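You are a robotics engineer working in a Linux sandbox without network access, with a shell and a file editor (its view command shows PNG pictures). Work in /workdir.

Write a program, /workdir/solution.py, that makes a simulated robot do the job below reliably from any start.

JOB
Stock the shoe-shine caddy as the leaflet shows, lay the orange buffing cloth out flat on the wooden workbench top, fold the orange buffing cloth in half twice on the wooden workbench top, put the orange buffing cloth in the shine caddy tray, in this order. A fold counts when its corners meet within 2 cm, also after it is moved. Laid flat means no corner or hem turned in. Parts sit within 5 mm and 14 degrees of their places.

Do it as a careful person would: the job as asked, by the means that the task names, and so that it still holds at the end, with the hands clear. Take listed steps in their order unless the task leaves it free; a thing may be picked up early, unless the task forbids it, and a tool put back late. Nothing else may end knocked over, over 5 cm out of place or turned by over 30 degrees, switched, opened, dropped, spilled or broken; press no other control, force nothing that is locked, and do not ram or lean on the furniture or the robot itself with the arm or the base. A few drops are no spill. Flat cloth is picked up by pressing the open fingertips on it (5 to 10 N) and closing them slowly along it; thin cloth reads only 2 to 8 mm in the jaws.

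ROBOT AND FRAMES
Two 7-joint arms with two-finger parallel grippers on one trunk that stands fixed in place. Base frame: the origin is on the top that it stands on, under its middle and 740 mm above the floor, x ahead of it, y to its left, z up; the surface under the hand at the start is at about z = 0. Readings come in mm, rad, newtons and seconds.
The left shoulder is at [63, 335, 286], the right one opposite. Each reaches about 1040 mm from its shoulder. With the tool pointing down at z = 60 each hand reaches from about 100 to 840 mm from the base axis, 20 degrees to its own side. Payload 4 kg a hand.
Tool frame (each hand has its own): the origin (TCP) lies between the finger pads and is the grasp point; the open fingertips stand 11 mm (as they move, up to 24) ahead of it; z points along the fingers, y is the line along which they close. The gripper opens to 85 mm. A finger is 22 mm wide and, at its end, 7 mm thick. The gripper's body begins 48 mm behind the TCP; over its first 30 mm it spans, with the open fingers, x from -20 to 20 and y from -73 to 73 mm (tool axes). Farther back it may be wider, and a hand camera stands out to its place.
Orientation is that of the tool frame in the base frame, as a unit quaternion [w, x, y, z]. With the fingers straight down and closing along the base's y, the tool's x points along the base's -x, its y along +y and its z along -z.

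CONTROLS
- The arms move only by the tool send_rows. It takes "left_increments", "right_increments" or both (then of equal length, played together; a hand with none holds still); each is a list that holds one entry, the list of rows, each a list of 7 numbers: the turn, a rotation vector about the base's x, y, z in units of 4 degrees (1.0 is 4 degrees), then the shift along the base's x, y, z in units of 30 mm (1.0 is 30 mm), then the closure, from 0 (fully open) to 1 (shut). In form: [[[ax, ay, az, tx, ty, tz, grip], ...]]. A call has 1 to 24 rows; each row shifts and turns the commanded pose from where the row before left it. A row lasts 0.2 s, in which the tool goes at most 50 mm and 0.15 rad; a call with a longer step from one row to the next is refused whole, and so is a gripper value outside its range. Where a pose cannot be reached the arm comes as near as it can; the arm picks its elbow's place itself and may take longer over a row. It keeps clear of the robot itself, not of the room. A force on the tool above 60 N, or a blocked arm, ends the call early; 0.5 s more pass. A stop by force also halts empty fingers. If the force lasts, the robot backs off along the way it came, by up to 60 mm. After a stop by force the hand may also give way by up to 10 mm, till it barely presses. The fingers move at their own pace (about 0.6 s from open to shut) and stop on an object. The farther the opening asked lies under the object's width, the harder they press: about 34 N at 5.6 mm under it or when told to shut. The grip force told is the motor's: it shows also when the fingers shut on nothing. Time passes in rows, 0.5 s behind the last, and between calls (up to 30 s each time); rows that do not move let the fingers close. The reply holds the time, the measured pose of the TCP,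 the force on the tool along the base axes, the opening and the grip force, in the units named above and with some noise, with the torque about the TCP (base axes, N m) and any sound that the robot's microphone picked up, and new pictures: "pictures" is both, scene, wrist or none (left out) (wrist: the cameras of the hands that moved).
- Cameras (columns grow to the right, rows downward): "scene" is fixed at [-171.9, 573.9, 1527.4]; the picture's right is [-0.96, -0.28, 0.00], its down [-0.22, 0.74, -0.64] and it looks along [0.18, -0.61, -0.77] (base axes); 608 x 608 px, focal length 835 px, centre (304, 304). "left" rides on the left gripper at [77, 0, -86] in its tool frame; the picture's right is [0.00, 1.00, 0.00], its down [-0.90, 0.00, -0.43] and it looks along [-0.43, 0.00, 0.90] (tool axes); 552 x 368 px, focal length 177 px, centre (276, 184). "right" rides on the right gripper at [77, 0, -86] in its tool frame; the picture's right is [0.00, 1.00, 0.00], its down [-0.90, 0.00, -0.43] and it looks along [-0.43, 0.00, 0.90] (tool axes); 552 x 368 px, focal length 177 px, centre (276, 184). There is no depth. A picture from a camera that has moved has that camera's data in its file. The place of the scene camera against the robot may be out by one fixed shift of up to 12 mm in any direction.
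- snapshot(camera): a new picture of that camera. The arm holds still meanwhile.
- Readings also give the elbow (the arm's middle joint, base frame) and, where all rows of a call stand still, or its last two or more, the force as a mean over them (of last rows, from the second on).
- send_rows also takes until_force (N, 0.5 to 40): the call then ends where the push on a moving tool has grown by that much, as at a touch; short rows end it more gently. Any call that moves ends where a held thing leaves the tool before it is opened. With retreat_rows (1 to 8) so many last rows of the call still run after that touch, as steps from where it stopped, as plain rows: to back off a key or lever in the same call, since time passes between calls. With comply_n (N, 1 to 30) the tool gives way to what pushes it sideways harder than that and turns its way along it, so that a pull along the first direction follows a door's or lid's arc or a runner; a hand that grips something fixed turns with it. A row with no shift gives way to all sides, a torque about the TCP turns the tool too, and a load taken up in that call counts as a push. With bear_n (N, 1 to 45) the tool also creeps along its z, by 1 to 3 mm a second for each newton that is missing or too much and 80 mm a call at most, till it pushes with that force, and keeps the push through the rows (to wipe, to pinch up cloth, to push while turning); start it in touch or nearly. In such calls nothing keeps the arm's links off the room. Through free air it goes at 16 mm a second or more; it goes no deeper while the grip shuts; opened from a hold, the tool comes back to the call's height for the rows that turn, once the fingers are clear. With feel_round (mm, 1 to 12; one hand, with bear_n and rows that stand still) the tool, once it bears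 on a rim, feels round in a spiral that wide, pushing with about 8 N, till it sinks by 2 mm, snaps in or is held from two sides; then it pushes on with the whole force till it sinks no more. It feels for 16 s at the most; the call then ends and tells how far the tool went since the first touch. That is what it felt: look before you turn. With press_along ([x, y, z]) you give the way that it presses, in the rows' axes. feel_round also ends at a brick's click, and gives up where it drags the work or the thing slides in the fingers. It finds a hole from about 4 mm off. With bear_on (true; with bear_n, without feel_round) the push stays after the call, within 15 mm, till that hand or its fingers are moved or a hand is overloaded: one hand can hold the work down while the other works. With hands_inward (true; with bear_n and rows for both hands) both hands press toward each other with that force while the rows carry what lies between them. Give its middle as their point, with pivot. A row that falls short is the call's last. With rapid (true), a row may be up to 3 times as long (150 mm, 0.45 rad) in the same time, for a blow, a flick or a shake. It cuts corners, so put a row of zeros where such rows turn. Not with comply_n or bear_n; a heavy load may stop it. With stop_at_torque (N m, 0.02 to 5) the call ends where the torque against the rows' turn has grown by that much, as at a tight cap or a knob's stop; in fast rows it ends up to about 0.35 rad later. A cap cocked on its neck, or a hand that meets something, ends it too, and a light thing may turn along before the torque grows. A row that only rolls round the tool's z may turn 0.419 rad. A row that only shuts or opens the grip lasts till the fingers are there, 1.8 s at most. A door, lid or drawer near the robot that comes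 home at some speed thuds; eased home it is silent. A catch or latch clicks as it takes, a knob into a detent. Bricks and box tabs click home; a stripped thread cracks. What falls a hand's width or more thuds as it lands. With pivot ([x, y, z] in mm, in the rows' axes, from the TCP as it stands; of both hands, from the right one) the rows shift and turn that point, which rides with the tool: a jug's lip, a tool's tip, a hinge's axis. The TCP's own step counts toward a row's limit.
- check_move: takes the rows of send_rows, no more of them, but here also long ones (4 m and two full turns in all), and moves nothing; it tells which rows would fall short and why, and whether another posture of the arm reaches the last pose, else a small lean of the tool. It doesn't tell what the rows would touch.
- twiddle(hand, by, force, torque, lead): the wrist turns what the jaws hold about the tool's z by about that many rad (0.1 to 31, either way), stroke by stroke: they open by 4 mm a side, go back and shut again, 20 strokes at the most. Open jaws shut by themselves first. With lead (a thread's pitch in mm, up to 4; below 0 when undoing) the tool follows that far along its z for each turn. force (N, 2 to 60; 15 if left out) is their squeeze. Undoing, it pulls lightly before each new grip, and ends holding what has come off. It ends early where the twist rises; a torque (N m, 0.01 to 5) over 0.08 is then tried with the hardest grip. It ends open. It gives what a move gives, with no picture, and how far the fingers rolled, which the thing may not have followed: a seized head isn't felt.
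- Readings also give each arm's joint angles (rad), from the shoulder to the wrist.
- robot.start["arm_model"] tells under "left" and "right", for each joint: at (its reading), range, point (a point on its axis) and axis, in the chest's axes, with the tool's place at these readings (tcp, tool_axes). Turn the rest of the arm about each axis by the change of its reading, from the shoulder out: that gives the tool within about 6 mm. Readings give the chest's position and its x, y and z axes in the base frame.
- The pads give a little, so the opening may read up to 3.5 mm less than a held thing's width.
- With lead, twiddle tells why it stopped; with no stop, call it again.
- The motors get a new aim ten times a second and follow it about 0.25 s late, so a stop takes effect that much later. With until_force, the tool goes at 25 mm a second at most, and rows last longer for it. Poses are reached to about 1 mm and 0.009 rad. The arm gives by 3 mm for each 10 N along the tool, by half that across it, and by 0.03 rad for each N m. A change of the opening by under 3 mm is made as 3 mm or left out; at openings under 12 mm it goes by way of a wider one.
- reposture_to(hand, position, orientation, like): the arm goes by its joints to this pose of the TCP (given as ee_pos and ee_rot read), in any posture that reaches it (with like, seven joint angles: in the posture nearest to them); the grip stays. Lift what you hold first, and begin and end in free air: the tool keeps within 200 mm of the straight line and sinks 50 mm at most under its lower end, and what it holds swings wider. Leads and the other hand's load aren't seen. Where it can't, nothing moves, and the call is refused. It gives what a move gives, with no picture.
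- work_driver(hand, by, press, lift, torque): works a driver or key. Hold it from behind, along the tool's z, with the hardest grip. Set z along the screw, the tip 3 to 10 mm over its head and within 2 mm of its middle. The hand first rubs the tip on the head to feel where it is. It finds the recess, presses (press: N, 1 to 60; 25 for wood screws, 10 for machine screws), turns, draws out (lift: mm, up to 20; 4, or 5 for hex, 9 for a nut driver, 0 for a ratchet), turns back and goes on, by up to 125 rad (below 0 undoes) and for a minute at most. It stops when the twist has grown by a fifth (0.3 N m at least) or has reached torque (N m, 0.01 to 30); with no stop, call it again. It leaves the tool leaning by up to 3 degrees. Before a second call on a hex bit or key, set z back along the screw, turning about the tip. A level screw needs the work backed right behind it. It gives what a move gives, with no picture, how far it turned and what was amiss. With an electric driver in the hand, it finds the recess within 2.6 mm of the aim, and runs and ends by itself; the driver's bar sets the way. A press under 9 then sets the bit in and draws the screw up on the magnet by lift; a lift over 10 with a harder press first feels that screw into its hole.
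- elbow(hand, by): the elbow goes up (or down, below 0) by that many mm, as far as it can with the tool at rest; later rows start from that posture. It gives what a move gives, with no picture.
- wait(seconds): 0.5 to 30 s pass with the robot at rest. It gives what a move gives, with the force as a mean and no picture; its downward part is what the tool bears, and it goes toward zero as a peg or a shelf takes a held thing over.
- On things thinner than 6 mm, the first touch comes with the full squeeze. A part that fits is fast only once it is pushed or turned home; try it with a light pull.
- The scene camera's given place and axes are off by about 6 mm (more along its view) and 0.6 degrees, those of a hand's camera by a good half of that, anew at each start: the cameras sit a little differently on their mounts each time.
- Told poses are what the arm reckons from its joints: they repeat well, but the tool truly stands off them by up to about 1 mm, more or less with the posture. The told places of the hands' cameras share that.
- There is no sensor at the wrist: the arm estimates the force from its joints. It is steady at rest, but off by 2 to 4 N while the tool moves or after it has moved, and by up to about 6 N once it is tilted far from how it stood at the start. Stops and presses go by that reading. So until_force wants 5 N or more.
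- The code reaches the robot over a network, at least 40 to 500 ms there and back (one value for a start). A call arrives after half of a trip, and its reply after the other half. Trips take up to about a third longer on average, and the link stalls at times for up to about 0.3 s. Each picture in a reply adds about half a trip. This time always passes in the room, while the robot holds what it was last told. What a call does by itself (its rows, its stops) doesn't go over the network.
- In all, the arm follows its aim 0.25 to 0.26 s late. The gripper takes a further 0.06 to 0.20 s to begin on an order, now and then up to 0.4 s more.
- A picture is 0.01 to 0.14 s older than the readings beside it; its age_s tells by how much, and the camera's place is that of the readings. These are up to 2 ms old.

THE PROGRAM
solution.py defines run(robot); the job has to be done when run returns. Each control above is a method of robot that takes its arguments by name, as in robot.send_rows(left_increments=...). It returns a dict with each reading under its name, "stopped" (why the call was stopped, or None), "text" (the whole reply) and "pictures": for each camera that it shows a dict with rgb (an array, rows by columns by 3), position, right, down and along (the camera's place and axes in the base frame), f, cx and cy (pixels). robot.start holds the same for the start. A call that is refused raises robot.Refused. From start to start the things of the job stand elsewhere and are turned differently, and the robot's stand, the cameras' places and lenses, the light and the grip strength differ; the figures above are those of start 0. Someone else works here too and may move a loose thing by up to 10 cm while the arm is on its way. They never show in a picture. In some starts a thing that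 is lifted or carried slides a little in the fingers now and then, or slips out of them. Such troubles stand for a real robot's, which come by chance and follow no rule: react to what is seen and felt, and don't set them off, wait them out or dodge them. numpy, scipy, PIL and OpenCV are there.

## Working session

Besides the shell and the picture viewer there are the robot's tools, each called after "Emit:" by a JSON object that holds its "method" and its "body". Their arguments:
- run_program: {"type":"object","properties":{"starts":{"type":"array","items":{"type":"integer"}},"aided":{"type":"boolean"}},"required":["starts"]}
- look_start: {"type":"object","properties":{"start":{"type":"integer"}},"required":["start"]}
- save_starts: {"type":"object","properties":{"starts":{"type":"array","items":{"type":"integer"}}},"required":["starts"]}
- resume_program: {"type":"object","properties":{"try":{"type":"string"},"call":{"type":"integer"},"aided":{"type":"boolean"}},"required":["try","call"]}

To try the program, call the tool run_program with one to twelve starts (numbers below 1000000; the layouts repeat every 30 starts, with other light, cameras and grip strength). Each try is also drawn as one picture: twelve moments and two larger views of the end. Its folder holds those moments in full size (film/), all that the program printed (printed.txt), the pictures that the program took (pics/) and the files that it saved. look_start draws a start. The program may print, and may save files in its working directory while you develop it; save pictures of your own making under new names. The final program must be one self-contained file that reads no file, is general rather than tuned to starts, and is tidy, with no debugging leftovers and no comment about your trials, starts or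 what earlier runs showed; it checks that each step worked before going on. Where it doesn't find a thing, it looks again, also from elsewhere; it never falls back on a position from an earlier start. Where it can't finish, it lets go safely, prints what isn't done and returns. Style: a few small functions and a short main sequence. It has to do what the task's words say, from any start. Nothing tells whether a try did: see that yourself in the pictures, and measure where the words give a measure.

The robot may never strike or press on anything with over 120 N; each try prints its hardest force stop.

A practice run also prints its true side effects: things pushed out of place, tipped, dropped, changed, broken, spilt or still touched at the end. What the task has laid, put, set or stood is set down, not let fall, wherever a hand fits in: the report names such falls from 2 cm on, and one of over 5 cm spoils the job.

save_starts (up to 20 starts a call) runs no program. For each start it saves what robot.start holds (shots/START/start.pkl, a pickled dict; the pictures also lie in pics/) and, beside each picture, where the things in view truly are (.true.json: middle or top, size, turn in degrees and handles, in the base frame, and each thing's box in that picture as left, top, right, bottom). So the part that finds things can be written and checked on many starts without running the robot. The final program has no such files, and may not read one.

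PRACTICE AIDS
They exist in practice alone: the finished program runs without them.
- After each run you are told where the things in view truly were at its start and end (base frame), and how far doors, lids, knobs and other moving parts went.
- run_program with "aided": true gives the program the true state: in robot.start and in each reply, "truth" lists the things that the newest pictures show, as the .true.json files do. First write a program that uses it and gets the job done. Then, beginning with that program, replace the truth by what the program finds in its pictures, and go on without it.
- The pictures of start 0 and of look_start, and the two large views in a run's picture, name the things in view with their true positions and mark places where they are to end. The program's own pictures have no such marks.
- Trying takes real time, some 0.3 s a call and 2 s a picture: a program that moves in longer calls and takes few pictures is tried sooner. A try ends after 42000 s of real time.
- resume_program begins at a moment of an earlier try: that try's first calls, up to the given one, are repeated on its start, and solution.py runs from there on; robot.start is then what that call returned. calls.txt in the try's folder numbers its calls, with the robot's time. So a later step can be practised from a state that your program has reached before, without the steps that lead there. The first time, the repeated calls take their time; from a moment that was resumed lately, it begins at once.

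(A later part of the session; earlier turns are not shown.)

```bash
cd /workdir; cat dev/p5_cloth.py | sed -n 420,760p; cat dev/p6_main.py
```

```text
            carry.merit, carry.taut, carry.pressed = carry.merit + worth(pair), True, not flip
            found.append(carry)
        wanted = wanted or not found and (left, right)
    return found


def drags(hands, bench, sheet, held, top_only):
    """The ways to lift a heap by a likely corner, best the one that trailed farthest, and to trail it out.

    A narrow pinch well within the edges takes only the top one of several layers.
    """
    def worth(tip):
        return 100 * tip[2] + min((np.linalg.norm(sheet.ring[tip[0]] - point) for point in held), default=0) / 2

    (depth, gap), found = (42, 36) if top_only else (29, 48), []
    path = np.array([[-380, 390, 0], [-330, 350, 0], [-200, 200, 0], [-30, 30, 0], [0, 14, 0]])
    for tip in sorted(tips_of(sheet.ring), key=worth, reverse=True)[:4]:
        point = sheet.ring[tip[0]] + depth * heading(tip[1])
        pinch = Pinch(point, tip[1], gap, 0, (-0.8, 0.8), level=18 * in_caddy(bench.caddy, point))
        for carry in carries_to(lanes_on(bench, 160, (90, -90)), hands, [pinch], path, bench):
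            carry.merit, carry.pressed = carry.merit + worth(tip), True
            found.append(carry)
    return found


def wipe(hands, bench, start, end, buckle=0):
    """Pins the cloth with one fingertip and wipes it out flat with the other, which glides just over it.

    To buckle the cloth, that fingertip then draws it back by so much and lays it out again.
    """
    gap, out = np.linalg.norm(end - start), unit(end - start)
    carry = get_ready(hands, touches_for(hands, [Pinch(start, bearing(out) + np.pi / 2, gap, sweep=-out)], bench.solids))
    if carry:
        (hand, (pos, rot)), = carry.poses.items()
        carry.gap, roll = 14 if buckle else 0, (0.11 if buckle else 0.05) * np.cross(out, UP)
        pin = pos[1] - out * gap / 2 + tip_ahead(gap) * rot[1, :, 2]
        rot[1] = turn(roll) @ rot[1]
        pos[1] = pin + out * carry.gap / 2 - tip_ahead(carry.gap) * rot[1, :, 2]
        note('wipe', end, -out, hand, 0)
        if press_on(carry, 6) and stroke(carry, gap, 6, -roll * bool(buckle)) and buckle:
            grip([hand], gap, rows=3, bear_n=8)
            stroke(carry, gap - buckle, 8)
            stroke(carry, gap + 2, 6)
        lift_off([hand])
        note('wipe', end, -out, hand, 2)
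    rise(hands, bench.solids)


def wipe_corner(hands, bench, sheet, k):
    corner, flap = sheet.corners[k], np.clip(sheet.blunt[k], 24, 34)
    edge = sheet.ring[np.linalg.norm(sheet.ring - corner, axis=1).argmin()]
    inward = unit(sheet.middle - corner)
    inward = unit(edge - corner) if (edge - corner) @ inward > 10 else inward
    wipe(hands, bench, edge + (flap + 24) * inward, edge - min(flap, 58 - flap) * inward)


def uncurl(hands, bench, sheet, k):
    """Bends a corner the other way that springs back into a curl whenever it is wiped flat."""
    corner, depth = sheet.corners[k], np.clip(sheet.blunt[k] + 44, 54, 90)
    inward = unit(unit(sheet.corners[[k - 1, k - 3]] - corner).sum(0))
    wipe(hands, bench, corner + depth * inward, corner + 9 * inward, buckle=11 + depth / 5)


def tip_height(hands, bench, sheet, k):
    """How high a corner stands, told by how much farther out it seems to lie when it is seen from low down."""
    corner, out = sheet.corners[k], unit(sheet.corners[k] - sheet.middle)
    view = look_from(hands[1], at_height(corner - 150 * out, 70), bearing(out), bench.solids + [hands[0].at_rest()])
    ring = cloth_outline(view, bench)
    if ring is None:
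        return 0
    low, high = ((points @ out - np.maximum(abs(np.cross(points - corner, out)[:, 2]) - 25, 0)).max() for points in (ring, sheet.ring))
    note('tip', corner, view, low - high, (corner - view.eye) @ out / view.eye[2])
    return 3 + (low - high) / max((corner - view.eye) @ out / view.eye[2] - 0.3, 0.5)


def tug(hands, bench, a, b):
    """Presses the shut fingertips on the two ends of a hem and strokes outward, which draws its pleats out."""
    along = unit(b - a)
    for inset in (18, 55, 95):
        spots = [Pinch(corner + inset * np.cross(UP, along) + 24 * way, bearing(way), 0, leeway=np.array([1, -1, 2]) * np.pi / 4)
                 for corner, way in ((a, along), (b, -along))]
        carry = get_ready(hands, touches_for(hands, spots, bench.solids))
        if carry:
            break
    if carry and press_on(carry, 6):
        move({hand: (hand.pos - 16 * heading(spot.ridge), hand.rot) for hand, spot in zip(carry.poses, spots)}, step=3, bear_n=5)
        lift_off(hands)
    rise(hands, bench.solids)


def is_near(point, others):
    return any(np.linalg.norm(point - other) < 75 for other in others)


def wipe_corners(hands, bench, sheet, held):
    """Wipes out the corners that are blunt, and those that were held if a side falls short there."""
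    rough = [k for k in range(4) if sheet.blunt[k] > SHARP or max(sheet.lacking[[k - 1, k]]) > 15 and is_near(sheet.corners[k], held)]
    for k in rough:
        wipe_corner(hands, bench, sheet, k)
    if rough:
        sheet = find_cloth(hands, bench, sheet.middle)
        note('flat', sheet, 'w')
    return sheet


def uncurl_corners(hands, bench, sheet, suspects):
    """Looks at these corners from low down and uncurls those that stand up."""
    for _ in range(3):
        raised = [k for k in range(4) if is_near(sheet.corners[k], suspects) and tip_height(hands, bench, sheet, k) > RAISED]
        rise(hands, bench.solids)
        if not raised or not sheet.is_spread():
            break
        for k in raised:
            uncurl(hands, bench, sheet, k)
        suspects, sheet = sheet.corners[raised], find_cloth(hands, bench, sheet.middle)
        note('flat', sheet, 'u')
    return sheet


def tug_hems(hands, bench, sheet):
    """Tugs the hems that are short or ragged, the worst first, for as long as that helps."""
    stubborn = []
    for _ in range(6):
        sides = [k for k in np.argsort(-sheet.flaws) if sheet.flaws[k] > 8 and not is_near(sheet.side(k).mean(0), stubborn)]
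        if not sides or len(stubborn) + sheet.is_flat() > 1 or not sheet.is_whole(60, 15, 26):
            break
        tug(hands, bench, *sheet.side(sides[0]))
        before, sheet = sheet, find_cloth(hands, bench, sheet.middle)
        note('flat', sheet, 't')
        if before.flaws.sum() - sheet.flaws.sum() < max(4, before.flaws[sides[0]] / 4):
            stubborn.append(before.side(sides[0]).mean(0))
    return sheet


def smooth(hands, bench, sheet, held):
    """Wipes out the corners and tugs the hems of a cloth that lies nearly flat; once more if little is left to do."""
    for _ in range(2):
        sheet = wipe_corners(hands, bench, sheet, held)
        sheet = tug_hems(hands, bench, uncurl_corners(hands, bench, sheet, sheet.corners[sheet.blunt > SHARP]))
        if sheet.is_flat():
            sheet = uncurl_corners(hands, bench, sheet, sheet.corners)
        if sheet.is_flat() or not sheet.is_whole(22, 15, 16):
            break
    return sheet


def stalled(shares):
    """Whether spreading has ceased to open the cloth."""
    return any(len(shares) > n and max(shares[-n:]) < min(shares[-n - 1] + 0.06, limit) for n, limit in ((3, 0.62), (5, 0.8)))


def flatten(hands, bench, sheet):
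    """Spreads and smooths the cloth till its outline is that of the whole square.

    A heap, or cloth that stays doubled, is drawn out first. A corner or hem that stays turned under is flipped to the top.
    """
    held, shares, heaps, misses, slips = [], [], 0, 0, 0
    while hands[1].time < PATIENCE:
        shares, heaps, deeper = shares + [sheet.share], (heaps + 1) * (sheet.share < 0.28), 7 * (slips % 3)
        carry = not heaps and not stalled(shares) and get_ready(
            hands, misses % 4 == 2 and spreads(hands, bench, sheet, held, deeper, flip=True) or spreads(hands, bench, sheet, held, deeper))
        if not carry:
            carry, shares = get_ready(hands, drags(hands, bench, sheet, held, top_only=heaps % 5 > 2 or stalled(shares))), []
        require(carry, 'no edge of the cloth is within reach')
        done = lay_down(carry)
        held = [pos for pos, _ in carry.at(-1 if done else 1).values()]
        rise(hands, bench.solids)
        sheet = find_cloth(hands, bench, carry.lane.world([-CLOTH / 2, 0, 0]) if done else sheet.middle)
        note('flat', sheet, ('Fs'[carry.pressed] if carry.taut else 'dD'[carry.gap == 36]) + 'x' * (not done))
        if done and sheet.is_spread():
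            sheet = smooth(hands, bench, sheet, held)
            if sheet.is_flat():
                return sheet
        misses, slips = (misses + done) * (sheet.share > 0.76), (slips + 1) * (not done)
    raise Unfinished('the cloth does not lie flat')


def fold_once(hands, bench, sheet):
    """Lifts the cloth by the ends of a middle line and lays it down doubled. Returns the strip and the way its hems face."""
    lanes = [(merit - 40 * abs(lane.axes[:, 0] @ bench.brink.axes[:, 0]), lane) for merit, lane in lanes_on(bench, 75, range(0, 360, 30), (0, -60, -110))]
    carries = []
    for k, roll in product(range(4), (0.4, 0.2, 0)):
        ends = sheet.side(k).mean(0), sheet.side(k - 2).mean(0)
        pinches = [Pinch(end + 14 * unit(other - end), bearing(other - end), 40) for end, other in permutations(ends)]
        laying = trailing((sheet.sides[k] - 40) / 2 + 6, 12, roll)
        for carry in carries_to([(merit + 200 * roll, lane) for merit, lane in lanes], hands, pinches, laying, bench):
            carry.size = (SHORT / 2, LONG) if sheet.sides[[k, k - 2]].mean() < sheet.sides.mean() else (LONG / 2, SHORT)
            carries.append(carry)
    carry = get_ready(hands, carries)
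    require(carry and lay_down(carry), 'the cloth did not stay in hand for its first fold')
    rise(hands, bench.solids)
    strip = find_cloth(hands, bench, carry.lane.world([-65, 0, 0]))
    note('f1', strip, carry.lane)
    require(strip.fits(carry.size, 15, 9, 12, 11), 'the corners of the first fold do not meet')
    return strip, -carry.lane.axes[:, 0]


# ---------------------------------------------------------------- at the bench's edge

# Rows of the fingertips' place and the hand's roll.
TAKING = [(110, 0, 230, 0.55), (90, 0, 100, 1.0), (60, 0, 4, 1.4), (-18, 0, 4, 1.4)]
FOLDING = [(0, 0, 14, 1.15), (-10, 0, 30, 0.8), (-45, 0, 66, 0.2), (-68, 0, 84, -0.05), (-96, 0, 84, -0.3), (-124, 0, 54, -0.65),
           (-150, 0, 29, -0.8)]
LIFTING = [(0, 0, 14, 1.15), (-8, 0, 50, 0.9), (-55, 0, 160, 0.4), (-110, 0, 330, 0)]
STOWING = [(-290, -50, 365, 0.3), (-255, -48, 275, 0.4), (-200, -30, 210, 0.55), (-110, -8, 125, 0.75), (-30, 0, 62, 0.85),
           (0, 0, 47, 0.85)]


def slides(hands, bench, middle, out, stations):
    """The ways to press on the middle of folded cloth and slide it through stations, each a place by the brink and a turn."""
    pinch = Pinch(middle, bearing(out) + np.pi / 2, 70, level=4)
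    stations = [(*bench.brink.local(middle)[:2], 0)] + stations
    x, y, turns = np.concatenate([np.linspace(a, b, 4)[1:] for a, b in zip(stations, stations[1:])]).T
    points = bench.brink.world(np.c_[x, y, 0 * x + pinch.point[2]])
    return carries_for(hands, [pinch], [(points, turns, 0 * points)], bench.solids)


def slide(carry):
    (hand, (pos, rot)), = carry.poses.items()
    if press_on(carry, 7):
        for place, axes in zip(pos[2:], rot[2:]):
            move({hand: (at_height(place, hand.pos[2]), axes)}, step=14, angle=0.06, bear_n=6)
    shift([hand], 30 * UP, step=10)
    return rot[-1] @ rot[1].T


def bring_to_brink(hands, bench, sheet, out, overhang, diagonal=False):
    """Turns and slides folded cloth till the side or corner that points that way overhangs the bench's edge.

    Returns the frame in which to grip it, the cloth's length behind the grip and its length in the grip.
    """
    brink, length = bench.brink, 0
    for _ in range(7):
        back, front = sheet.axis(out, diagonal)
        out, length = unit(front - back), np.linalg.norm(front - back) if brink.local(front)[0] < 0 or not length else length
        angle, (x, y, _) = wrapped(brink.yaw - bearing(out)), brink.local(back + length * out)
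        if abs(angle) < 0.1 and abs(x - overhang) < 5 and abs(y) < 8:
            return Frame(*(back + (length + 4 - x) * out)[:2], bearing(out)), length + 4 - x, x - 4
        middle = back + length / 2 * out
        halt = max(brink.local(middle)[0], -200 - length / 2)
        ways = [[(halt, 0, angle), (overhang - length / 2, 0, angle)]] if abs(angle) < 0.4 else []
        ways += [[(min(halt, limit), 0, share * angle)] for share in (1, 0.5) for limit in (-180, -260, -340)]
        carry = next(filter(None, (get_ready(hands, slides(hands, bench, middle, out, way)) for way in ways)), None)
        require(carry, 'the folded cloth is out of reach')
        turned = slide(carry) @ out
        rise(hands, bench.solids)
        (pos, _), = carry.at(-1).values()
        sheet = find_cloth(hands, bench, pos, 180 + length)
        out = turned if sheet.misfit(pos, turned, diagonal) < sheet.misfit(middle, out, diagonal) + 25 else out
        note('slid', sheet, brink)
    raise Unfinished('the folded cloth does not slide to the edge of the bench')


def rolled(frame, rows, facing, pitch=0.0):
    """The poses for rows of the fingertips' place in the frame and of the roll that points them back along its x."""
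    rows = np.array(rows, float)
    rots = turn(times(rows[:, 3], frame.axes[:, 1])) @ pointing(frame.yaw + facing * np.pi / 2, pitch)
    return list(zip(frame.world(rows[:, :3]) - tip_ahead(0) * rots[..., 2], rots))


def ease_of(hand, poses, solids):
    """The room that a way leaves, less a toll if the wrist comes near its stop or has to go right round."""
    pos, rot = poses_along(hand, poses)
    twist = hand.posture(pos, rot)[1][:, 6]
    return min(hand.room(pos, rot, 10, solids).min(), 15) - 30 * max(*abs(twist), 2.4) - 100 * (np.ptp(twist) > 4.5)


def follow(hand, poses, **options):
    return move(*({hand: pose} for pose in poses), **options)


def shut_upward(hand):
    """Shuts the fingers so that the lower tip rises straight up, behind any cloth that droops over it."""
    gaps, lower = np.linspace(OPEN, 0, 15)[1:], -np.sign(hand.rot[2, 1]) * hand.rot[:, 1]
    tips = times(tip_ahead(gaps) - tip_ahead(OPEN), hand.rot[:, 2]) + times((gaps - OPEN) / 2, lower)
    return send({hand: [(hand.pos - at_height(tip, 0), hand.rot) for tip in tips]}, {hand: gaps})


def take_by_faces(hand, ways, solids):
    """Grips the cloth that overhangs the bench, on the easiest of these ways that the arm can follow, and goes that way."""
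    hand.opening = OPEN
    for way in sorted(ways, key=lambda way: -ease_of(hand, way, solids))[:5]:
        if swing(hand, *way[0]) and can_move(*({hand: pose} for pose in way[1:])):
            held = follow(hand, way[1:len(TAKING) - 1], step=20) and follow(hand, way[len(TAKING) - 1:len(TAKING)], step=20)
            held = held and shut_upward(hand) and holds_cloth(hand)
            note('at', 'grip', CTX['bench'].brink)
            return held and follow(hand, way[len(TAKING):], step=20, angle=0.06) and holds_cloth(hand)
    return False


def slip_out(hand, solids):
    grip([hand], 16, 3)
    shift([hand], -45 * hand.rot[:, 2], step=8)
    rise([hand], solids)


def fold_again(hands, bench, strip, hems):
    """Takes one end of the strip at the bench's edge and lays it on the other. Returns the packet and the way its loose corners face."""
    right, hem_side = hands[1], np.sign(hems @ bench.brink.axes[:, 1] + 0.01)
    frame, behind, depth = bring_to_brink(hands, bench, strip, hem_side * np.cross(hems, UP), 25)
    rows = np.add(TAKING + FOLDING + [(depth - behind - 3, 0, 15, -0.8)], [0, 12 * hem_side, 0, 0])
    pitches = np.where(rows[:, 2] > 80, 0.03, 0.015)  # the wrist has to lean clear of its own shoulder
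    ways = [rolled(frame, rows, facing, size * side * pitches) for size, side, facing in product(range(1, 12), (1, -1), (1, -1))]
    require(take_by_faces(right, ways, bench.solids), 'the second fold did not come off')
    note('at', 'f2', bench.brink)
    slip_out(right, bench.solids)
    packet = find_cloth(hands, bench, frame.world([75 - behind, 0, 0]), 400)
    note('f2', packet, bench.brink)
    miss = 2 * packet.length(frame.axes[:, 0]) - strip.length(np.cross(hems, UP))
    require(-16 < miss < 12 and packet.fits([SHORT / 2, LONG / 2], 18, 10, 12, 11), 'the corners of the second fold do not meet')
    return packet, frame.axes @ [-1, hem_side, 0]


def stow(hands, bench, packet, tips):
    """Takes the four loose corners together at the bench's edge, and trails the packet into the tray along a diagonal."""
    look_for_caddy(hands[1], bench)
    right, tray = hands[1], bench.caddy.world(TRAY)
    frame, behind, depth = bring_to_brink(hands, bench, packet, tips, 32, diagonal=True)
    lanes = [Frame(*(tray + (behind - depth) / 2 * heading(yaw))[:2], yaw) for yaw in bench.caddy.yaw + np.radians([135, 45, -135, -45])]
    down = max((rolled(lane, STOWING, facing) for lane in lanes for facing in (1, -1)), key=lambda way: ease_of(right, way, bench.solids))
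    require(take_by_faces(right, [rolled(frame, TAKING + LIFTING, facing) for facing in (1, -1)], bench.solids)
            and right.gap > FOUR_LAYERS, 'the four corners did not come up together')
    halfway = right.shoulder + 300 * heading(np.mean([bearing(pos - right.shoulder) for pos in (right.pos, down[0][0])]))
    require(swing(right, at_height(halfway, 370), right.way((right.pos, right.rot), down[0], [0.5])[0][1]) and swing(right, *down[0])
            and follow(right, [down[1]] * 8, step=20) and right.gap > FOUR_LAYERS, 'the folded cloth did not get to the tray')
    note('at', 'hang', lanes[0])
    follow(right, down[2:], step=16)
    note('at', 'laid', lanes[0])
    slip_out(right, bench.solids)
    packet = find_cloth(hands, bench, tray, 400)
    note('f3', packet, lanes[0])
    inside = abs(bench.caddy.local(packet.ring) - TRAY)[:, :2].max() < 108
    require(inside and packet.fits([SHORT / 2, LONG / 2], 22, 11, 14, 12), 'the cloth does not lie neatly in the tray')


# ---------------------------------------------------------------- the job

def let_go(hands, bench):
    """Sets down cloth that is still in hand, and lifts the hands clear."""
    for hand in hands:
        if holds_cloth(hand) and hand.pos[2] > 120:
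            down = pointing(bearing(hand.shoulder - bench.middle))
            travel(hand, hand.eased(at_height(bench.middle, 50), down, bench.solids)[:2], bench.solids, high=True)
        if hand.opening < 16:
            slip_out(hand, bench.solids)
    rise(hands, bench.solids)


def put_cloth_away(hands, bench):
    """Lays the cloth flat, folds it twice and stows it; after a step that fails, it begins again."""
    measure_brink(hands, bench)
    for _ in range(8):
        try:
            sheet = flatten(hands, bench, find_cloth(hands, bench, bench.middle + 220 * bench.brink.axes[:, 0]))
            strip, hems = fold_once(hands, bench, sheet)
            packet, tips = fold_again(hands, bench, strip, hems)
            return stow(hands, bench, packet, tips)
        except (Unfinished, hands[1].robot.Refused) as trouble:
            let_go(hands, bench)
            require(hands[1].time < PATIENCE, f'{trouble}, and it is not folded and in the tray')
            print(f'Beginning again, since {trouble}.')
    raise Unfinished('the cloth is not folded and in the tray')


def run(robot):
    hands = [Hand(robot, side) for side in ('left', 'right')]
    try:
        bench = survey(hands)
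        stock_caddy(hands[1], bench)
        place = bench.leaflet
        try:
            slide_leaflet(hands, bench, Frame(*bench.frame.world([170, 345, 0])[:2], bench.frame.yaw), 50)
            put_cloth_away(hands, bench)
        finally:
            slide_leaflet(hands, bench, place, 20)
        print('The caddy is stocked, and the folded cloth lies in its tray.')
    except (Unfinished, robot.Refused) as trouble:
        print(f'Not done: {trouble}.')
```

```bash
cd /workdir; cat dev/x_exp.py dev/x_note.py dev/x_spy.py dev/mk.sh dev/mka.sh dev/mkf.sh; cat dev/p2_arm.py
```

```text
def choose(*a): return a[CTX['rng'].integers(len(a))]
def vary(): V.update(path=choose('now', 'flat'), rel=choose('n', 'd', 'b'), pin=choose(0, 17), slant=choose(0.25, 0.785, 1.3))
_trailing, _lanes_on, _corner_pinches = trailing, lanes_on, corner_pinches
def trailing(hang, drop, roll=0.0):
    W = _trailing(hang, drop, roll) if V['path'] == 'now' else np.array([[-400, 303, 0], [-170, 208, 0], [-75, 110, 0], [-20, 30, 0], [0, 14, 0.]])
    if V['rel'] == 'b': W[2, 0] += 15; W[3:] = [[4, 50, 0], [-10, 14, 0]]
    return W
def lanes_on(bench, ahead, turns, shifts=(0, -50, 50)):
    return _lanes_on(bench, 160, turns, (0, -25, 25, -50, 50)) if ahead == 130 and V['path'] == 'flat' else _lanes_on(bench, ahead, turns, shifts)
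def corner_pinches(*a):
    P = _corner_pinches(*a)
    for p in P: p.slant = V['slant']
    return P
def lay_down(carry):
    hands = list(carry.poses); pin = V['pin'] if carry.taut and carry.span(1) > 228 else 0
    if press_on(carry):
        stroke(carry, 0, 8, outward=-pin); shift(carry.poses, UP * 15, step=10)
    note('carry', carry)
    if carry.taut: carry.widen(-2 * pin, 2); carry.widen(min(230 - carry.span(5), 0), 3)
    done = all(holds_cloth(hand) for hand in hands) and move(*carry.rest(2)[:4], step=28)
    for hand in hands * done: hand.raise_elbow()
    if done and carry.taut: tauten(carry)
    done = done and move(*[carry.at(5)] * 6)
    note('hang', carry)
    done = done and move(*carry.rest(6), step=16)
    if not done and any(holds_cloth(hand) and hand.pos[2] > 70 for hand in hands): move(*carry.rest(2)[-2:], step=24)
    note('laid', carry)
    on, out = dict(n=(0, 0), d=(20, 17), b=(34, 17))[V['rel'] if carry.taut else 'n']
    if done and carry.pressed and move(carry.at(-1, up=-6)) and grip(hands, 0, rows=4, bear_n=6) and stroke(carry, carry.gap + 8, 6, onward=on * carry.lane.axes[:, 0], outward=out): lift_off(hands)
    else: grip(hands, 36, 3); shift(hands, UP * 36, step=12)
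    note('open', carry)
    return done
def loop(hands, bench, sheet):
    held, shares, heaps, slips = [], [], 0, 0
    while True:
        shares, heaps, deeper = shares + [sheet.share], (heaps + 1) * (sheet.share < 0.28), 7 * (slips % 3); carry = None
        if not heaps and not stalled(shares):
            carry = get_ready(hands, spreads(hands, bench, sheet, held, deeper))
            if not carry: log('none for', V); V.update(path='now', slant=0.785); carry = get_ready(hands, spreads(hands, bench, sheet, held, deeper))
        if not carry: carry, shares = get_ready(hands, drags(hands, bench, sheet, held, top_only=heaps % 5 > 2 or stalled(shares))), []
        done = lay_down(carry); held = [pos for pos, _ in carry.at(-1 if done else 1).values()]; rise(hands, bench.solids)
        sheet = find_cloth(hands, bench, carry.lane.world([-CLOTH / 2, 0, 0]) if done else sheet.middle); log('  V', *V.values())
        note('flat', sheet, ('Fs'[carry.pressed] if carry.taut else 'dD'[carry.gap == 36]) + 'x' * (not done)); slips = (slips + 1) * (not done)
def run(robot):
    import traceback
    robot = Spy(robot); LIMIT[0] = 1200
    try:
        hands = [Hand(robot, side) for side in ('left', 'right')]; bench = survey(hands)
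        CTX.update(hands=hands, bench=bench, rng=np.random.default_rng(abs(int(bench.leaflet.origin @ [10, 70, 0])))); vary()
        slide_leaflet(hands, bench, Frame(*bench.frame.world([170, 345, 0])[:2], bench.frame.yaw), 50); measure_brink(hands, bench)
        loop(hands, bench, find_cloth(hands, bench, bench.middle + 220 * bench.brink.axes[:, 0]))
    except Exception as e: log('TIME' if 'dev time' in str(e) else traceback.format_exc()[-700:])
    dump()

V = {}; NPIC = [0]; STAGE = ['flat']; CTX = {}
def spread_of(K): return round(max(np.linalg.norm(a - b) for a, b in combinations(K, 2)))
def true_cloth(): c = SPY[0].T['orange buffing cloth']; return c, np.array(c['own_corners'], float)
def keep(v): return (v.picture, v.pos, v.rot, v.gap)
def peek(tag, point, outward, z=55):
    hands, bench = CTX['hands'], CTX['bench']; r = hands[1]; r.opening = OPEN
    pos, rot, room = r.eased(at_height(point - 5 * outward, z), pointing(bearing(-outward), 0.5), bench.solids)
    if room > 5 and travel(r, (pos, rot), bench.solids):
        v = r.look(); DATA.append(dict(tag=tag, t=SPY[0].t, K=true_cloth()[1], views=[keep(v)]))
    rise([r], bench.solids)
def note(tag, x, *more):
    spy = SPY[0]
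    if tag in ('parts', 'close', 'near', 'held', 'down', 'felt', 'plan'): return note_stock(tag, x, *more)
    if tag == 'tip':
        K = true_cloth()[1]; j = np.linalg.norm(K - x, axis=1).argmin(); DATA.append(dict(tag='tip', t=spy.t, K=K, corner=x, more=more[1:], views=[keep(more[0])]))
        return log('  tip', round(spy.t), j, 'true', r0(K[j, 2]), 'in', r0(np.linalg.norm((K[j] - x)[:2])), 'beyond, slope', r1(more[1:]), 'est', round(3 + more[1] / max(more[2] - .3, .5)))
    if tag == 'brink': return log(tag, r1(x), r1(more))
    if tag == 'leaflet':
        t = spy.T['caddy leaflet']; f = lambda F: (*r0(F.origin[:2]), r0(np.degrees(wrapped(F.yaw))))
        return log(tag, round(spy.t), 'seen', f(x), 'expected', f(more[0]), 'true', r0(t['centre'][:2]), t['yaw'])
    if tag == 'caddy':
        t = spy.T['wooden shine caddy']; return log(tag, round(spy.t), r1(x.world(WELLS[[0, 3]]) - more[0].world(WELLS[[0, 3]])), round(more[1], 2), r1(x.origin[:2] - t['centre'][:2]))
    if tag == 'at':
        h = CTX['hands'][1]; v = h.look(); K = true_cloth()[1]; DATA.append(dict(tag='at', stage=x, t=spy.t, K=K, views=[keep(v)]))
        return log('  at', x, r0(more[0].local(h.pos + 24 * h.rot[:, 2])), r0(more[0].local(K)), spread_of(K), h.gap)
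    if tag == 'wipe':
        inward, h, n = more; v = h.look() if n else None; c, K = true_cloth(); j = np.linalg.norm(K - x, axis=1).argmin(); q = K[j] - at_height(x, 0)
        DATA.append(dict(tag='wipe%d' % n, t=spy.t, K=K, corner=x, inward=inward, views=[keep(v)] if n else [])); CTX.setdefault('w', []).append(r0([q @ inward, q @ np.cross(UP, inward), q[2]]))
        if n == 2: log('  wipe', h.side[0], j, *CTX.pop('w'), 'gap', h.gap)
        return
    if isinstance(x, Carry):
        hs = list(x.poses); r = CTX['hands'][1]; see = False; v = r.look() if see else None; c, K = true_cloth(); tips = np.array([h.pos + tip_ahead(h.gap) * h.rot[:, 2] for h in hs])
        DATA.append(dict(tag=tag, stage=STAGE[0], t=spy.t, K=K, open=c['lies_open'], tips=tips, gaps=[h.gap for h in hs], lane=[*x.lane.origin[:2], x.lane.yaw], V=dict(V), info=getattr(x, 'info', None), views=[keep(v)] if see else []))
        if tag == 'carry': log(f'  carry t{spy.t:.0f}', ''.join(h.side[0] for h in hs), 'lane', r0(CTX['bench'].caddy.local(x.lane.origin)[:2]), r0(np.degrees(wrapped(x.lane.yaw - CTX['bench'].caddy.yaw))), 'm', round(x.merit), *getattr(x, 'info', {}).values(), 'gaps', [h.gap for h in hs])
        return
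    c, K = true_cloth(); NPIC[0] += 1; pic = spy.last['pictures']['right']; r = CTX['hands'][1]; W = View(pic, r.pos, r.rot, r.gap, r.mount)
    DATA.append(dict(tag=tag, t=spy.t, K=K, ring=x.ring, open=c['lies_open'], top=c['top_z'], how=more[0] if tag == 'flat' else tag, V=dict(V), views=[keep(W)]))
    CTX['share'] = x.share; ctr = x.middle; n = 260; k = 1.9 if x.share > 0.35 or tag == 'flat' else 1.1
    I, J = np.meshgrid(np.arange(n), np.arange(n)); X = np.stack([(I - n / 2) * k, (n / 2 - J) * k, I * 0 + 20 * (tag == 'f3')], -1) @ CTX['bench'].caddy.axes.T + ctr
    im = sample(pic['rgb'], W.project(X))[:, :, ::-1].copy()
    for q in (K - ctr) @ CTX['bench'].caddy.axes: cv2.circle(im, (int(round(n / 2 + q[0] / k)), int(round(n / 2 - q[1] / k))), 2, (255, 0, 0), -1)
    cv2.putText(im, f'{NPIC[0]}{more[0] if tag == "flat" else tag} ' + (f'{c["lies_open"]}' if tag in ('flat', 'f1') else f'{spread_of(K)}'), (4, 252), 0, .7, (255, 255, 255), 2); cv2.imwrite(f'top_{NPIC[0]:02d}{tag}.png', im)
    t = f'{NPIC[0]} {more[0] if tag == "flat" else tag} t{spy.t:.0f} share {x.share:.2f} ' + (f'sides {r0(x.sides)} blunt {r0(x.blunt)} rag {x.ragged.max():.0f} ' if x.share > 0.8 or tag != 'flat' else '') + f'| open {c["lies_open"]} top {c["top_z"]:.0f}'
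    if tag == 'flat': log(t, r0(np.linalg.norm(K - np.roll(K, -1, 0), axis=1)), r0(K[:, 2]) if x.share > 0.8 else '')
    else: L = more[0].local(K); log(t, r0(L), 'spread', spread_of(K) if x.share < 0.4 else sorted(round(np.linalg.norm(a - b)) for a, b in combinations(K, 2))[:2])
    vary()
def dump():
    if 'bench' in CTX: b = CTX['bench']; pickle.dump((DATA, CTX['hands'][1].mount, b.wood, [*b.caddy.origin[:2], b.caddy.yaw]), open('data.pkl', 'wb'))


# ---- dev only: truth bookkeeping, logging
import pickle, sys
LOG = open('log.txt', 'w', buffering=1); CALLS = open('moves.txt', 'w', buffering=1); SPY = []; DATA = []; LIMIT = [2800]
def log(*a): print(*a, file=LOG); print('#', *a, file=CALLS)
def r0(x): return np.round(np.asarray(x, float)).astype(int).tolist()
def r1(x): return np.round(np.asarray(x, float), 1).tolist()
class Spy:
    def __init__(s, robot):
        s.r = robot; s.start = robot.start; s.Refused = robot.Refused; s.T = {}; s.t = 0; s.n = 0; s.note(robot.start); SPY.append(s)
    def note(s, rep):
        for t in rep.get('truth') or []: s.T[t['name']] = t
        s.t = rep.get('time_s', s.t); s.last = rep
        for l in rep['text'].split('\n'):
            if l and not l.startswith(('time_s', 'left_', 'right_', 'chest', 'taken', 'left joints', 'right joints', 'stops so far', 'hardest press')) and 'changed by as much' not in l and 'every row' not in l:
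                log('  !', s.t, l.replace('out of reach, approached as far as the arm can', 'short')[:170])
        return rep
    def __getattr__(s, name):
        def call(**k):
            try: rep = s.note(getattr(s.r, name)(**k))
            except s.Refused as e: log('  ! refused', name, str(e)[:150]); raise
            if s.t > LIMIT[0]: raise RuntimeError('dev time limit')
            s.n += 1; f = sys._getframe(1); who = []
            while f and len(who) < 2:
                if f.f_code.co_name not in ('send', 'move', 'grip', 'shift', '<listcomp>', '<genexpr>'): who.append(f.f_code.co_name)
                f = f.f_back
            hs = [h for h in ('left', 'right') if (h + '_increments' in k or k.get('hand') == h) and h + '_ee_pos' in rep]
            print(s.n, s.t, '<'.join(who), name[:4], {a: b for a, b in k.items() if np.isscalar(b) and a != 'hand'} or '', 'STOP' if rep.get('stopped') else '',
                  *[f"{h[0]}{r1(rep[h + '_ee_pos'])} F{r0(rep[h + '_contact_force'])} g{rep[h + '_finger_gap']} q{r1(rep[h + '_joint angles'])}" for h in hs], file=CALLS)
            return rep
        return call
TRUE = dict(zip([k.name for k in KINDS], ('black polish tin', 'tan polish tin', 'leather cream bottle', 'polish dauber')))
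def part_error(p):
    if p is None: return None
    t = SPY[0].T.get(TRUE[p.kind.name]); c = p.at(p.kind.length / 2); tilt = round(float(np.degrees(arccos(p.axis[2]))))
    return (p.kind.name[:3], r1(c - t['centre']), tilt, t['tilt']) if t else (p.kind.name[:3], r0(c), tilt)
def note_stock(tag, *a):
    spy = SPY[0]
    if tag in ('parts', 'close', 'near', 'held'):
        log(tag, round(spy.t), *[part_error(p) for p in a[0]], r1(np.multiply(a[2:], 100)) or '')
        DATA.append(dict(tag=tag, t=spy.t, parts=[p and (p.kind.name, p.foot, p.axis) for p in a[0]], T=dict(spy.T), views=[(v.picture, v.pos, v.rot, v.gap) for v in a[1]]))
    elif tag == 'plan': log(' plan', round(spy.t), r0(np.degrees(a[0][:2])), a[0][2], 'take z', r1(a[1][1][:, 2]), 'give z', r1(a[2][1][:, 2]), 'y', r1(a[2][1][:, 1]), 'high', r0(a[3][0][0][2]))
    else: log(' ', tag, round(spy.t), r1(a[0]))
#!/bin/bash
cd /workdir/dev; F=""; for f in "$@"; do F="$F $f.py"; done; cat $F > ../solution.py; python3 -m py_compile ../solution.py; date
cd /workdir/dev; ./mk.sh p0_head p1_view p2_arm p3_find p4_stock p4b_leaflet p5_cloth p6_main x_spy x_note x_all
#!/bin/bash
# the clean build
cd /workdir/dev; cat p0_head.py p1_view.py p2_arm.py p3_find.py p4_stock.py p4b_leaflet.py p5_cloth.py p6_main.py | grep -vE "^\s*note\(" | python3 -c "
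import re,sys; sys.stdout.write(re.sub(r'\n{4,}', '\n\n\n', sys.stdin.read()))" > ../solution.py; python3 -m py_compile ../solution.py; wc -l ../solution.py; date


# ---------------------------------------------------------------- arms

HOVER = 310.0
RESTS = {'left': (60, 15, 430, 0.6), 'right': (290, -480, 390, 2.5)}
LEANS = np.r_[[0 * UP], 0.22 * heading(np.arange(6) * np.pi / 3), 0.46 * heading((np.arange(8) + 0.5) * np.pi / 4)]


class Unfinished(Exception):
    """A step of the job could not be done."""


def require(done, otherwise):
    if not done:
        raise Unfinished(otherwise)


def pointing(yaw, pitch=0.0):
    """Tool axes with the fingers down and the camera behind them as seen along yaw.

    A pitch above zero swings the fingers away from the camera's side.
    """
    return turn(times(yaw, UP)) @ turn(times(pitch, [0, -1, 0])) @ np.diag([-1.0, 1.0, -1.0])


def tip_ahead(gap):
    """How far the fingertips stand ahead of the TCP."""
    return 24 - 13 * (gap / OPEN) ** 2.4


def hand_balls(gap):
    """Balls (x, y, z, radius in the tool frame) that fill the hand."""
    finger = [(x, 3.5, z, 3.7) for x in (-7.5, 7.5) for z in (-3.7, -15)]
    finger += [(0, 7, -33, 12), (0, 13, -50, 15), (0, 11, -73, 20)]
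    fingers = [(x, side * (gap / 2 + y), tip_ahead(gap) + z, r) for x, y, z, r in finger for side in (-1, 1)]
    fingers += [(0, side * y, z, 9) for y, z in ((55 + 0.08 * gap, -63 - 0.28 * gap), (41 + 0.28 * gap, -45 - 0.22 * gap)) for side in (-1, 1)]
    body = [(0, 0, -88, 40), (0, 0, -130, 43), (0, 0, -190, 48), (0, 0, -250, 48), (0, 0, -HAND, 56), (50, 0, -105, 18),
            (86, 0, -102, 26), (52, 26, -165, 27), (52, -26, -165, 27), (-48, 0, -118, 20)]
    return np.array(fingers + body, float)


class Hand:
    """One arm, with its latest readings. Methods that take a pose also take arrays of poses."""

    def __init__(self, robot, side):
        self.robot, self.side, self.model, self.walls = robot, side, robot.start['arm_model'][side], [SLAB]
        self.shoulder = robot.start['chest position'] + at_height(self.model['point'][0], 0)
        self.mount, self.rest = np.zeros(6), (np.array(RESTS[side][:3], float), pointing(RESTS[side][3]))
        self.read(robot.start)
        self.opening = OPEN

    def read(self, reply):
        self.pos = np.array(reply[self.side + '_ee_pos'], float)
        self.rot = Rotation.from_quat(np.roll(reply[self.side + '_ee_rot'], -1)).as_matrix()
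        self.gap, self.force = reply[self.side + '_finger_gap'], np.array(reply[self.side + '_contact_force'], float)
        self.joints, self.time = reply[self.side + '_joint angles'], reply['time_s']

    def raise_elbow(self):
        """Brings an elbow that has strayed to the side back to the top."""
        if abs(self.joints[2]) > 0.22:
            with suppress(self.robot.Refused):
                self.read(self.robot.elbow(hand=self.side, by=60))

    def look(self):
        return View(self.robot.snapshot(camera=self.side)['pictures'][self.side], self.pos, self.rot, self.gap, self.mount)

    def posture(self, pos, rot):
        """The elbow, the joint angles and the room left to the arm's limits, with the elbow at its highest."""
        out = pos - HAND * rot[..., 2] - self.shoulder
        span, azimuth = np.linalg.norm(out, axis=-1), bearing(out)
        shoulder = arccos(out[..., 2] / span) - arccos((UPPER_ARM ** 2 + span ** 2 - FOREARM ** 2) / (2 * UPPER_ARM * span))
        upper = times(np.sin(shoulder), heading(azimuth)) + times(np.cos(shoulder), UP)
        fore, across = unit(out - UPPER_ARM * upper), heading(azimuth + np.pi / 2)
        hinge = np.cross(fore, rot[..., 2])
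        swivel = np.arctan2(dot(hinge, np.cross(across, fore)), dot(hinge, across))
        bend, twist = arccos(dot(fore, rot[..., 2])), np.arctan2(dot(hinge, rot[..., 0]), -dot(hinge, rot[..., 1]))
        inward, sideways = bend * np.cos(swivel), bend * np.sin(swivel)
        sideways = np.sign(sideways) * np.maximum(abs(sideways) - 0.3, 0)  # the elbow takes up a small sideways bend
        flip = np.where(-inward > abs(sideways), -1, 1)
        roll = np.arctan2(flip * sideways, flip * inward)
        twist = wrapped(twist + swivel - roll)
        angles = np.min([2.04 - bend, 3.05 - abs(twist), shoulder + 0.45], axis=0)
        joints = [azimuth, shoulder, 0 * span, arccos(dot(upper, fore)), roll, flip * bend, twist]
        return self.shoulder + UPPER_ARM * upper, np.stack(joints, -1), np.min([span - 243, 730 - span, 150 * angles], axis=0)

    def elbows(self, path):
        """Where the elbow drifts while the tool follows a path, the joints turning as little as they can."""
        joints, model, elbows = np.array(self.joints, float), self.model, []
        for goal, aim in path + path[-1:]:
            origin, rot, points, axes = self.robot.start['chest position'], np.eye(3), [], []
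            for axis, point, angle in zip(model['axis'], model['point'], joints - model['at']):
                points, axes = points + [origin + rot @ point], axes + [rot @ axis]
                rot = turn(angle * axes[-1]) @ rot
                origin = points[-1] - rot @ point
            pos, rot = origin + rot @ model['tcp'], rot @ np.transpose(model['tool_axes'])
            slopes = np.c_[np.cross(axes, pos - points), np.multiply(axes, 300)]
            joints += slopes @ np.linalg.solve(slopes.T @ slopes + 100 * np.eye(6), np.r_[goal - pos, 300 * between(rot, aim)])
            joints = np.clip(joints, *np.transpose(model['range']))
            elbows.append(points[3])
        return np.array(elbows)

    def balls(self, pos, rot, gap):
        """The centres and the radii of balls that fill the hand and the arm."""
        hand, elbow, wrist = hand_balls(gap), self.posture(pos, rot)[0], pos - HAND * rot[..., 2]
        arm = [wrist + k / 4 * (elbow - wrist) for k in (1, 2, 3, 4)] + [elbow + k / 5 * (self.shoulder - elbow) for k in (1, 2, 3)]
        centres = hand[:, :3] @ np.swapaxes(rot, -1, -2) + pos[..., None, :]
        return np.concatenate([centres, np.stack(arm, -2)], -2), np.r_[hand[:, 3], 56, 56, 56, 70, 56, 56, 56]

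    def room(self, pos, rot, gap, solids):
        """The least room that a pose leaves, to the arm's limits or to the solids."""
        return np.minimum(self.posture(pos, rot)[2], clearance(*self.balls(pos, rot, gap), solids))

    def eased(self, point, rot, solids, ahead=0.0, gap=OPEN):
        """The pose that puts the place so far ahead of the TCP on the point, leant to gain room; and that room."""
        rots = turn(LEANS) @ rot[..., None, :, :]
        room = self.room(point[..., None, :] - ahead * rots[..., 2], rots, gap, solids)
        best = (np.minimum(room, 25) - 20 * np.linalg.norm(LEANS, axis=1)).argmax(-1)[..., None]
        rot = np.take_along_axis(rots, best[..., None, None], -3)[..., 0, :, :]
        return point - ahead * rot[..., 2], rot, np.take_along_axis(room, best, -1)[..., 0]

    def rests(self):
        return np.linalg.norm(self.pos - self.rest[0]) < 20

    def at_rest(self):
        return Solid(self.rest[0] + 180 * UP, [85, 0, 205])

    def way(self, start, goal, shares):
        """Poses on the straight way; the turn about the vertical goes the way round that the wrist can follow."""
        ends = []
        for pos, rot in (start, goal):
            lean = unit(np.cross(-UP, rot[:, 2])) * arccos(-rot[2, 2])
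            about = np.pi + self.posture(pos, rot)[1][[0, 6]].sum()
            ends.append(np.r_[pos, lean, about + wrapped(bearing(-turn(-lean) @ rot[:, 0]) - about)])
        states = ends[0] + np.outer(shares, ends[1] - ends[0])
        return list(zip(states[:, :3], turn(states[:, 3:6]) @ pointing(states[:, 6])))


def rows_for(paths, openings):
    return {hand.side + '_increments': [[
        [*np.degrees(between(a[1], b[1])) / 4, *(b[0] - a[0]) / 30, float(np.clip(1 - opening / OPEN, 0, 1))]
        for a, b, opening in zip([(hand.pos, hand.rot)] + path, path, openings[hand])]] for hand, path in paths.items()}


def send(paths, openings, **options):
    """Plays one pose and one opening a row. Returns False if the hands did not get to the end."""
    hands = list(paths)
    for first in range(0, len(paths[hands[0]]), 24):
        part, opening = ({hand: rows[hand][first:first + 24] for hand in hands} for rows in (paths, openings))
        reply = hands[0].robot.send_rows(**rows_for(part, opening), **options)
        for hand in hands:
            hand.read(reply)
            hand.opening = opening[hand][-1]
        if reply['stopped'] or any(np.linalg.norm(hand.pos - part[hand][-1][0]) > 12
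                                   or np.linalg.norm(between(hand.rot, part[hand][-1][1])) > 0.09 for hand in hands):
            return False
    return True


def paths_through(goals, step, angle):
    paths = {hand: [(hand.pos, hand.rot)] for hand in goals[0]}
    for goal in goals:
        rows = 1
        for hand, path in paths.items():
            fine = hand.way(path[-1], goal[hand], np.linspace(0, 1, 11))
            rows = max(rows, np.linalg.norm(fine[-1][0] - fine[0][0]) / step,
                       10 * max(np.linalg.norm(between(a[1], b[1])) for a, b in zip(fine, fine[1:])) / angle)
        for hand, path in paths.items():
            path += hand.way(path[-1], goal[hand], np.linspace(0, 1, int(np.ceil(rows)) + 1)[1:])
    return {hand: path[1:] for hand, path in paths.items()}


def move(*goals, step=42, angle=0.125, **options):
    """Takes the hands through the goals, each a dict of hand to pose. Returns whether they got there."""
    paths = paths_through(goals, step, angle)
    return send(paths, {hand: [hand.opening] * len(path) for hand, path in paths.items()}, **options)


def can_move(*goals):
    """Whether the arms can follow the goals, with their elbows clear of the walls."""
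    for hand, path in paths_through(goals, 20, 0.07).items():
        room = clearance(hand.elbows(path)[:, None], 80, hand.walls)
        if room.min() < min(room[0] - 3, 0):
            return False
    paths = paths_through(goals, 1000, 1.5)
    robot = next(iter(paths)).robot
    try:
        reply = robot.check_move(**rows_for(paths, {hand: [hand.opening] * len(path) for hand, path in paths.items()}))
    except robot.Refused:
        return False
    return 'would fall short' not in reply['text']


def grip(hands, opening, rows=1, **options):
    """Brings the fingers to an opening."""
    return send({hand: [(hand.pos, hand.rot)] * rows for hand in hands},
                {hand: np.linspace(hand.opening, opening, rows + 1)[1:] for hand in hands}, **options)


def shift(hands, by, **options):
    return move({hand: (hand.pos + by, hand.rot) for hand in hands}, **options)


def rise(hands, solids):
    low = [hand for hand in hands if hand.pos[2] < HOVER - 10]
    return not low or move({hand: hand.eased(at_height(hand.pos, HOVER), hand.rot, solids, gap=hand.opening)[:2] for hand in low})


def swing(hand, pos, rot):
    """Goes to a pose high over the bench and takes up the posture with the elbow at its highest."""
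    like = hand.posture(pos, rot)[1] * np.where(np.arange(7) % 2, 1, hand.model['axis'][0][2])
    try:
        hand.read(hand.robot.reposture_to(hand=hand.side, position=pos.tolist(), like=like.tolist(),
                                          orientation=np.roll(Rotation.from_matrix(rot).as_quat(), 1).tolist()))
    except hand.robot.Refused:
        return can_move({hand: (pos, rot)}) and move({hand: (pos, rot)})
    return np.linalg.norm(hand.pos - pos) < 6


def stand_by(hand):
    """Takes a hand out of the way, to its own side."""
    return hand.rests() or swing(hand, *hand.rest)


def take_places(hands, poses):
    """Swings the hands to their poses or out of the way; if they cannot pass each other, by way of their rests.

    With a wall at its back, the left arm has no room to swing round the right one.
    """
    def go(hand):
        return swing(hand, *poses[hand]) if hand in poses else stand_by(hand)

    (left, right), order = hands, sorted(hands[::-1], key=lambda hand: hand in poses)
    if clearance(left.shoulder[None], 250, left.walls) < 0 and (left in poses or not left.rests()) and stand_by(right):
        order = hands
    if all(map(go, order)):
        return True
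    for hand in hands + hands:
        stand_by(hand)
    return all(map(go, order))


def poses_along(hand, poses):
    """The places and the axes of the tool at short steps along a way."""
    steps = [step for a, b in zip(poses, poses[1:]) for step in hand.way(a, b, np.linspace(0, 1, 13))]
    return tuple(np.array(values) for values in zip(*steps))


def travel(hand, pose, solids, high=False):
    """Takes a hand to a pose, over whatever stands between. By the high way the arm also takes up its best posture."""
    for up in () if high else (0, 60, 130):
        way = [(at_height(pos, max(hand.pos[2], pose[0][2]) + up), rot) for pos, rot in ((hand.pos, hand.rot), pose)]
        goals = [{hand: step} for step in way + [pose]]
        if hand.room(*poses_along(hand, way), hand.opening, solids).min() > 12 and can_move(*goals):
            return move(*goals)
    over = [hand.eased(at_height(pos, max(pos[2], HOVER)), rot, solids)[:2] for pos, rot in ((hand.pos, hand.rot), pose)]
    return move({hand: over[0]}) and swing(hand, *over[1]) and move({hand: pose})


def look_from(hand, point, yaw, solids, high=False):
    """Takes a picture from the point, or from as much higher as it takes to have room."""
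    hand.opening = OPEN
    for up in (0, 40, 80, 140, 220):
        pos, rot, room = hand.eased(point + UP * up, pointing(yaw), solids)
        if room > 4 and travel(hand, (pos, rot), solids, high):
            break
    return hand.look()


class Solid:
    """A box, or a cylinder about its own z whose half sizes are (radius, 0, half its length)."""

    def __init__(self, centre, half, axes=np.eye(3)):
        self.centre, self.half, self.axes = np.array(centre, float), np.array(half, float), axes

    def distance(self, points):
        x, y, z = np.abs(np.tensordot(self.axes, points - self.centre, (0, -1)))
        x, y = (np.hypot(x, y), 0 * y - 1e3) if self.half[1] == 0 else (x, y)
        x, y, z = x - self.half[0], y - self.half[1], z - self.half[2]
        outside = np.sqrt(np.maximum(x, 0) ** 2 + np.maximum(y, 0) ** 2 + np.maximum(z, 0) ** 2)
        return outside + np.minimum(np.maximum(np.maximum(x, y), z), 0)


SLAB = Solid([0, 0, -500], [3000, 3000, 500])


def clearance(centres, radii, solids):
    return np.min([(solid.distance(centres) - radii).min(-1) for solid in solids], axis=0)


def apart(a, b):
    """The room between two arms, each given by its balls."""
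    (centres_a, radii_a), (centres_b, radii_b) = ((centres[..., radii > 10, :], radii[radii > 10]) for centres, radii in (a, b))
    distance = np.linalg.norm(centres_a[..., None, :] - centres_b[..., None, :, :], axis=-1)
    return (distance - radii_a[:, None] - radii_b).min((-1, -2))


def robot_solids(hands):
    """The mast between the arms, and the arms' pedestals."""
    mast = [Solid([0, 0, 48], [50, 0, 48]), Solid([-18, 0, 106], [88, 30, 16]),
            Solid([-106, 0, 500], [20, 0, 410], turn([0, -0.265, 0]))]
    return mast + [Solid(at_height(hand.shoulder, 170), [48, 0, 170]) for hand in hands]
```

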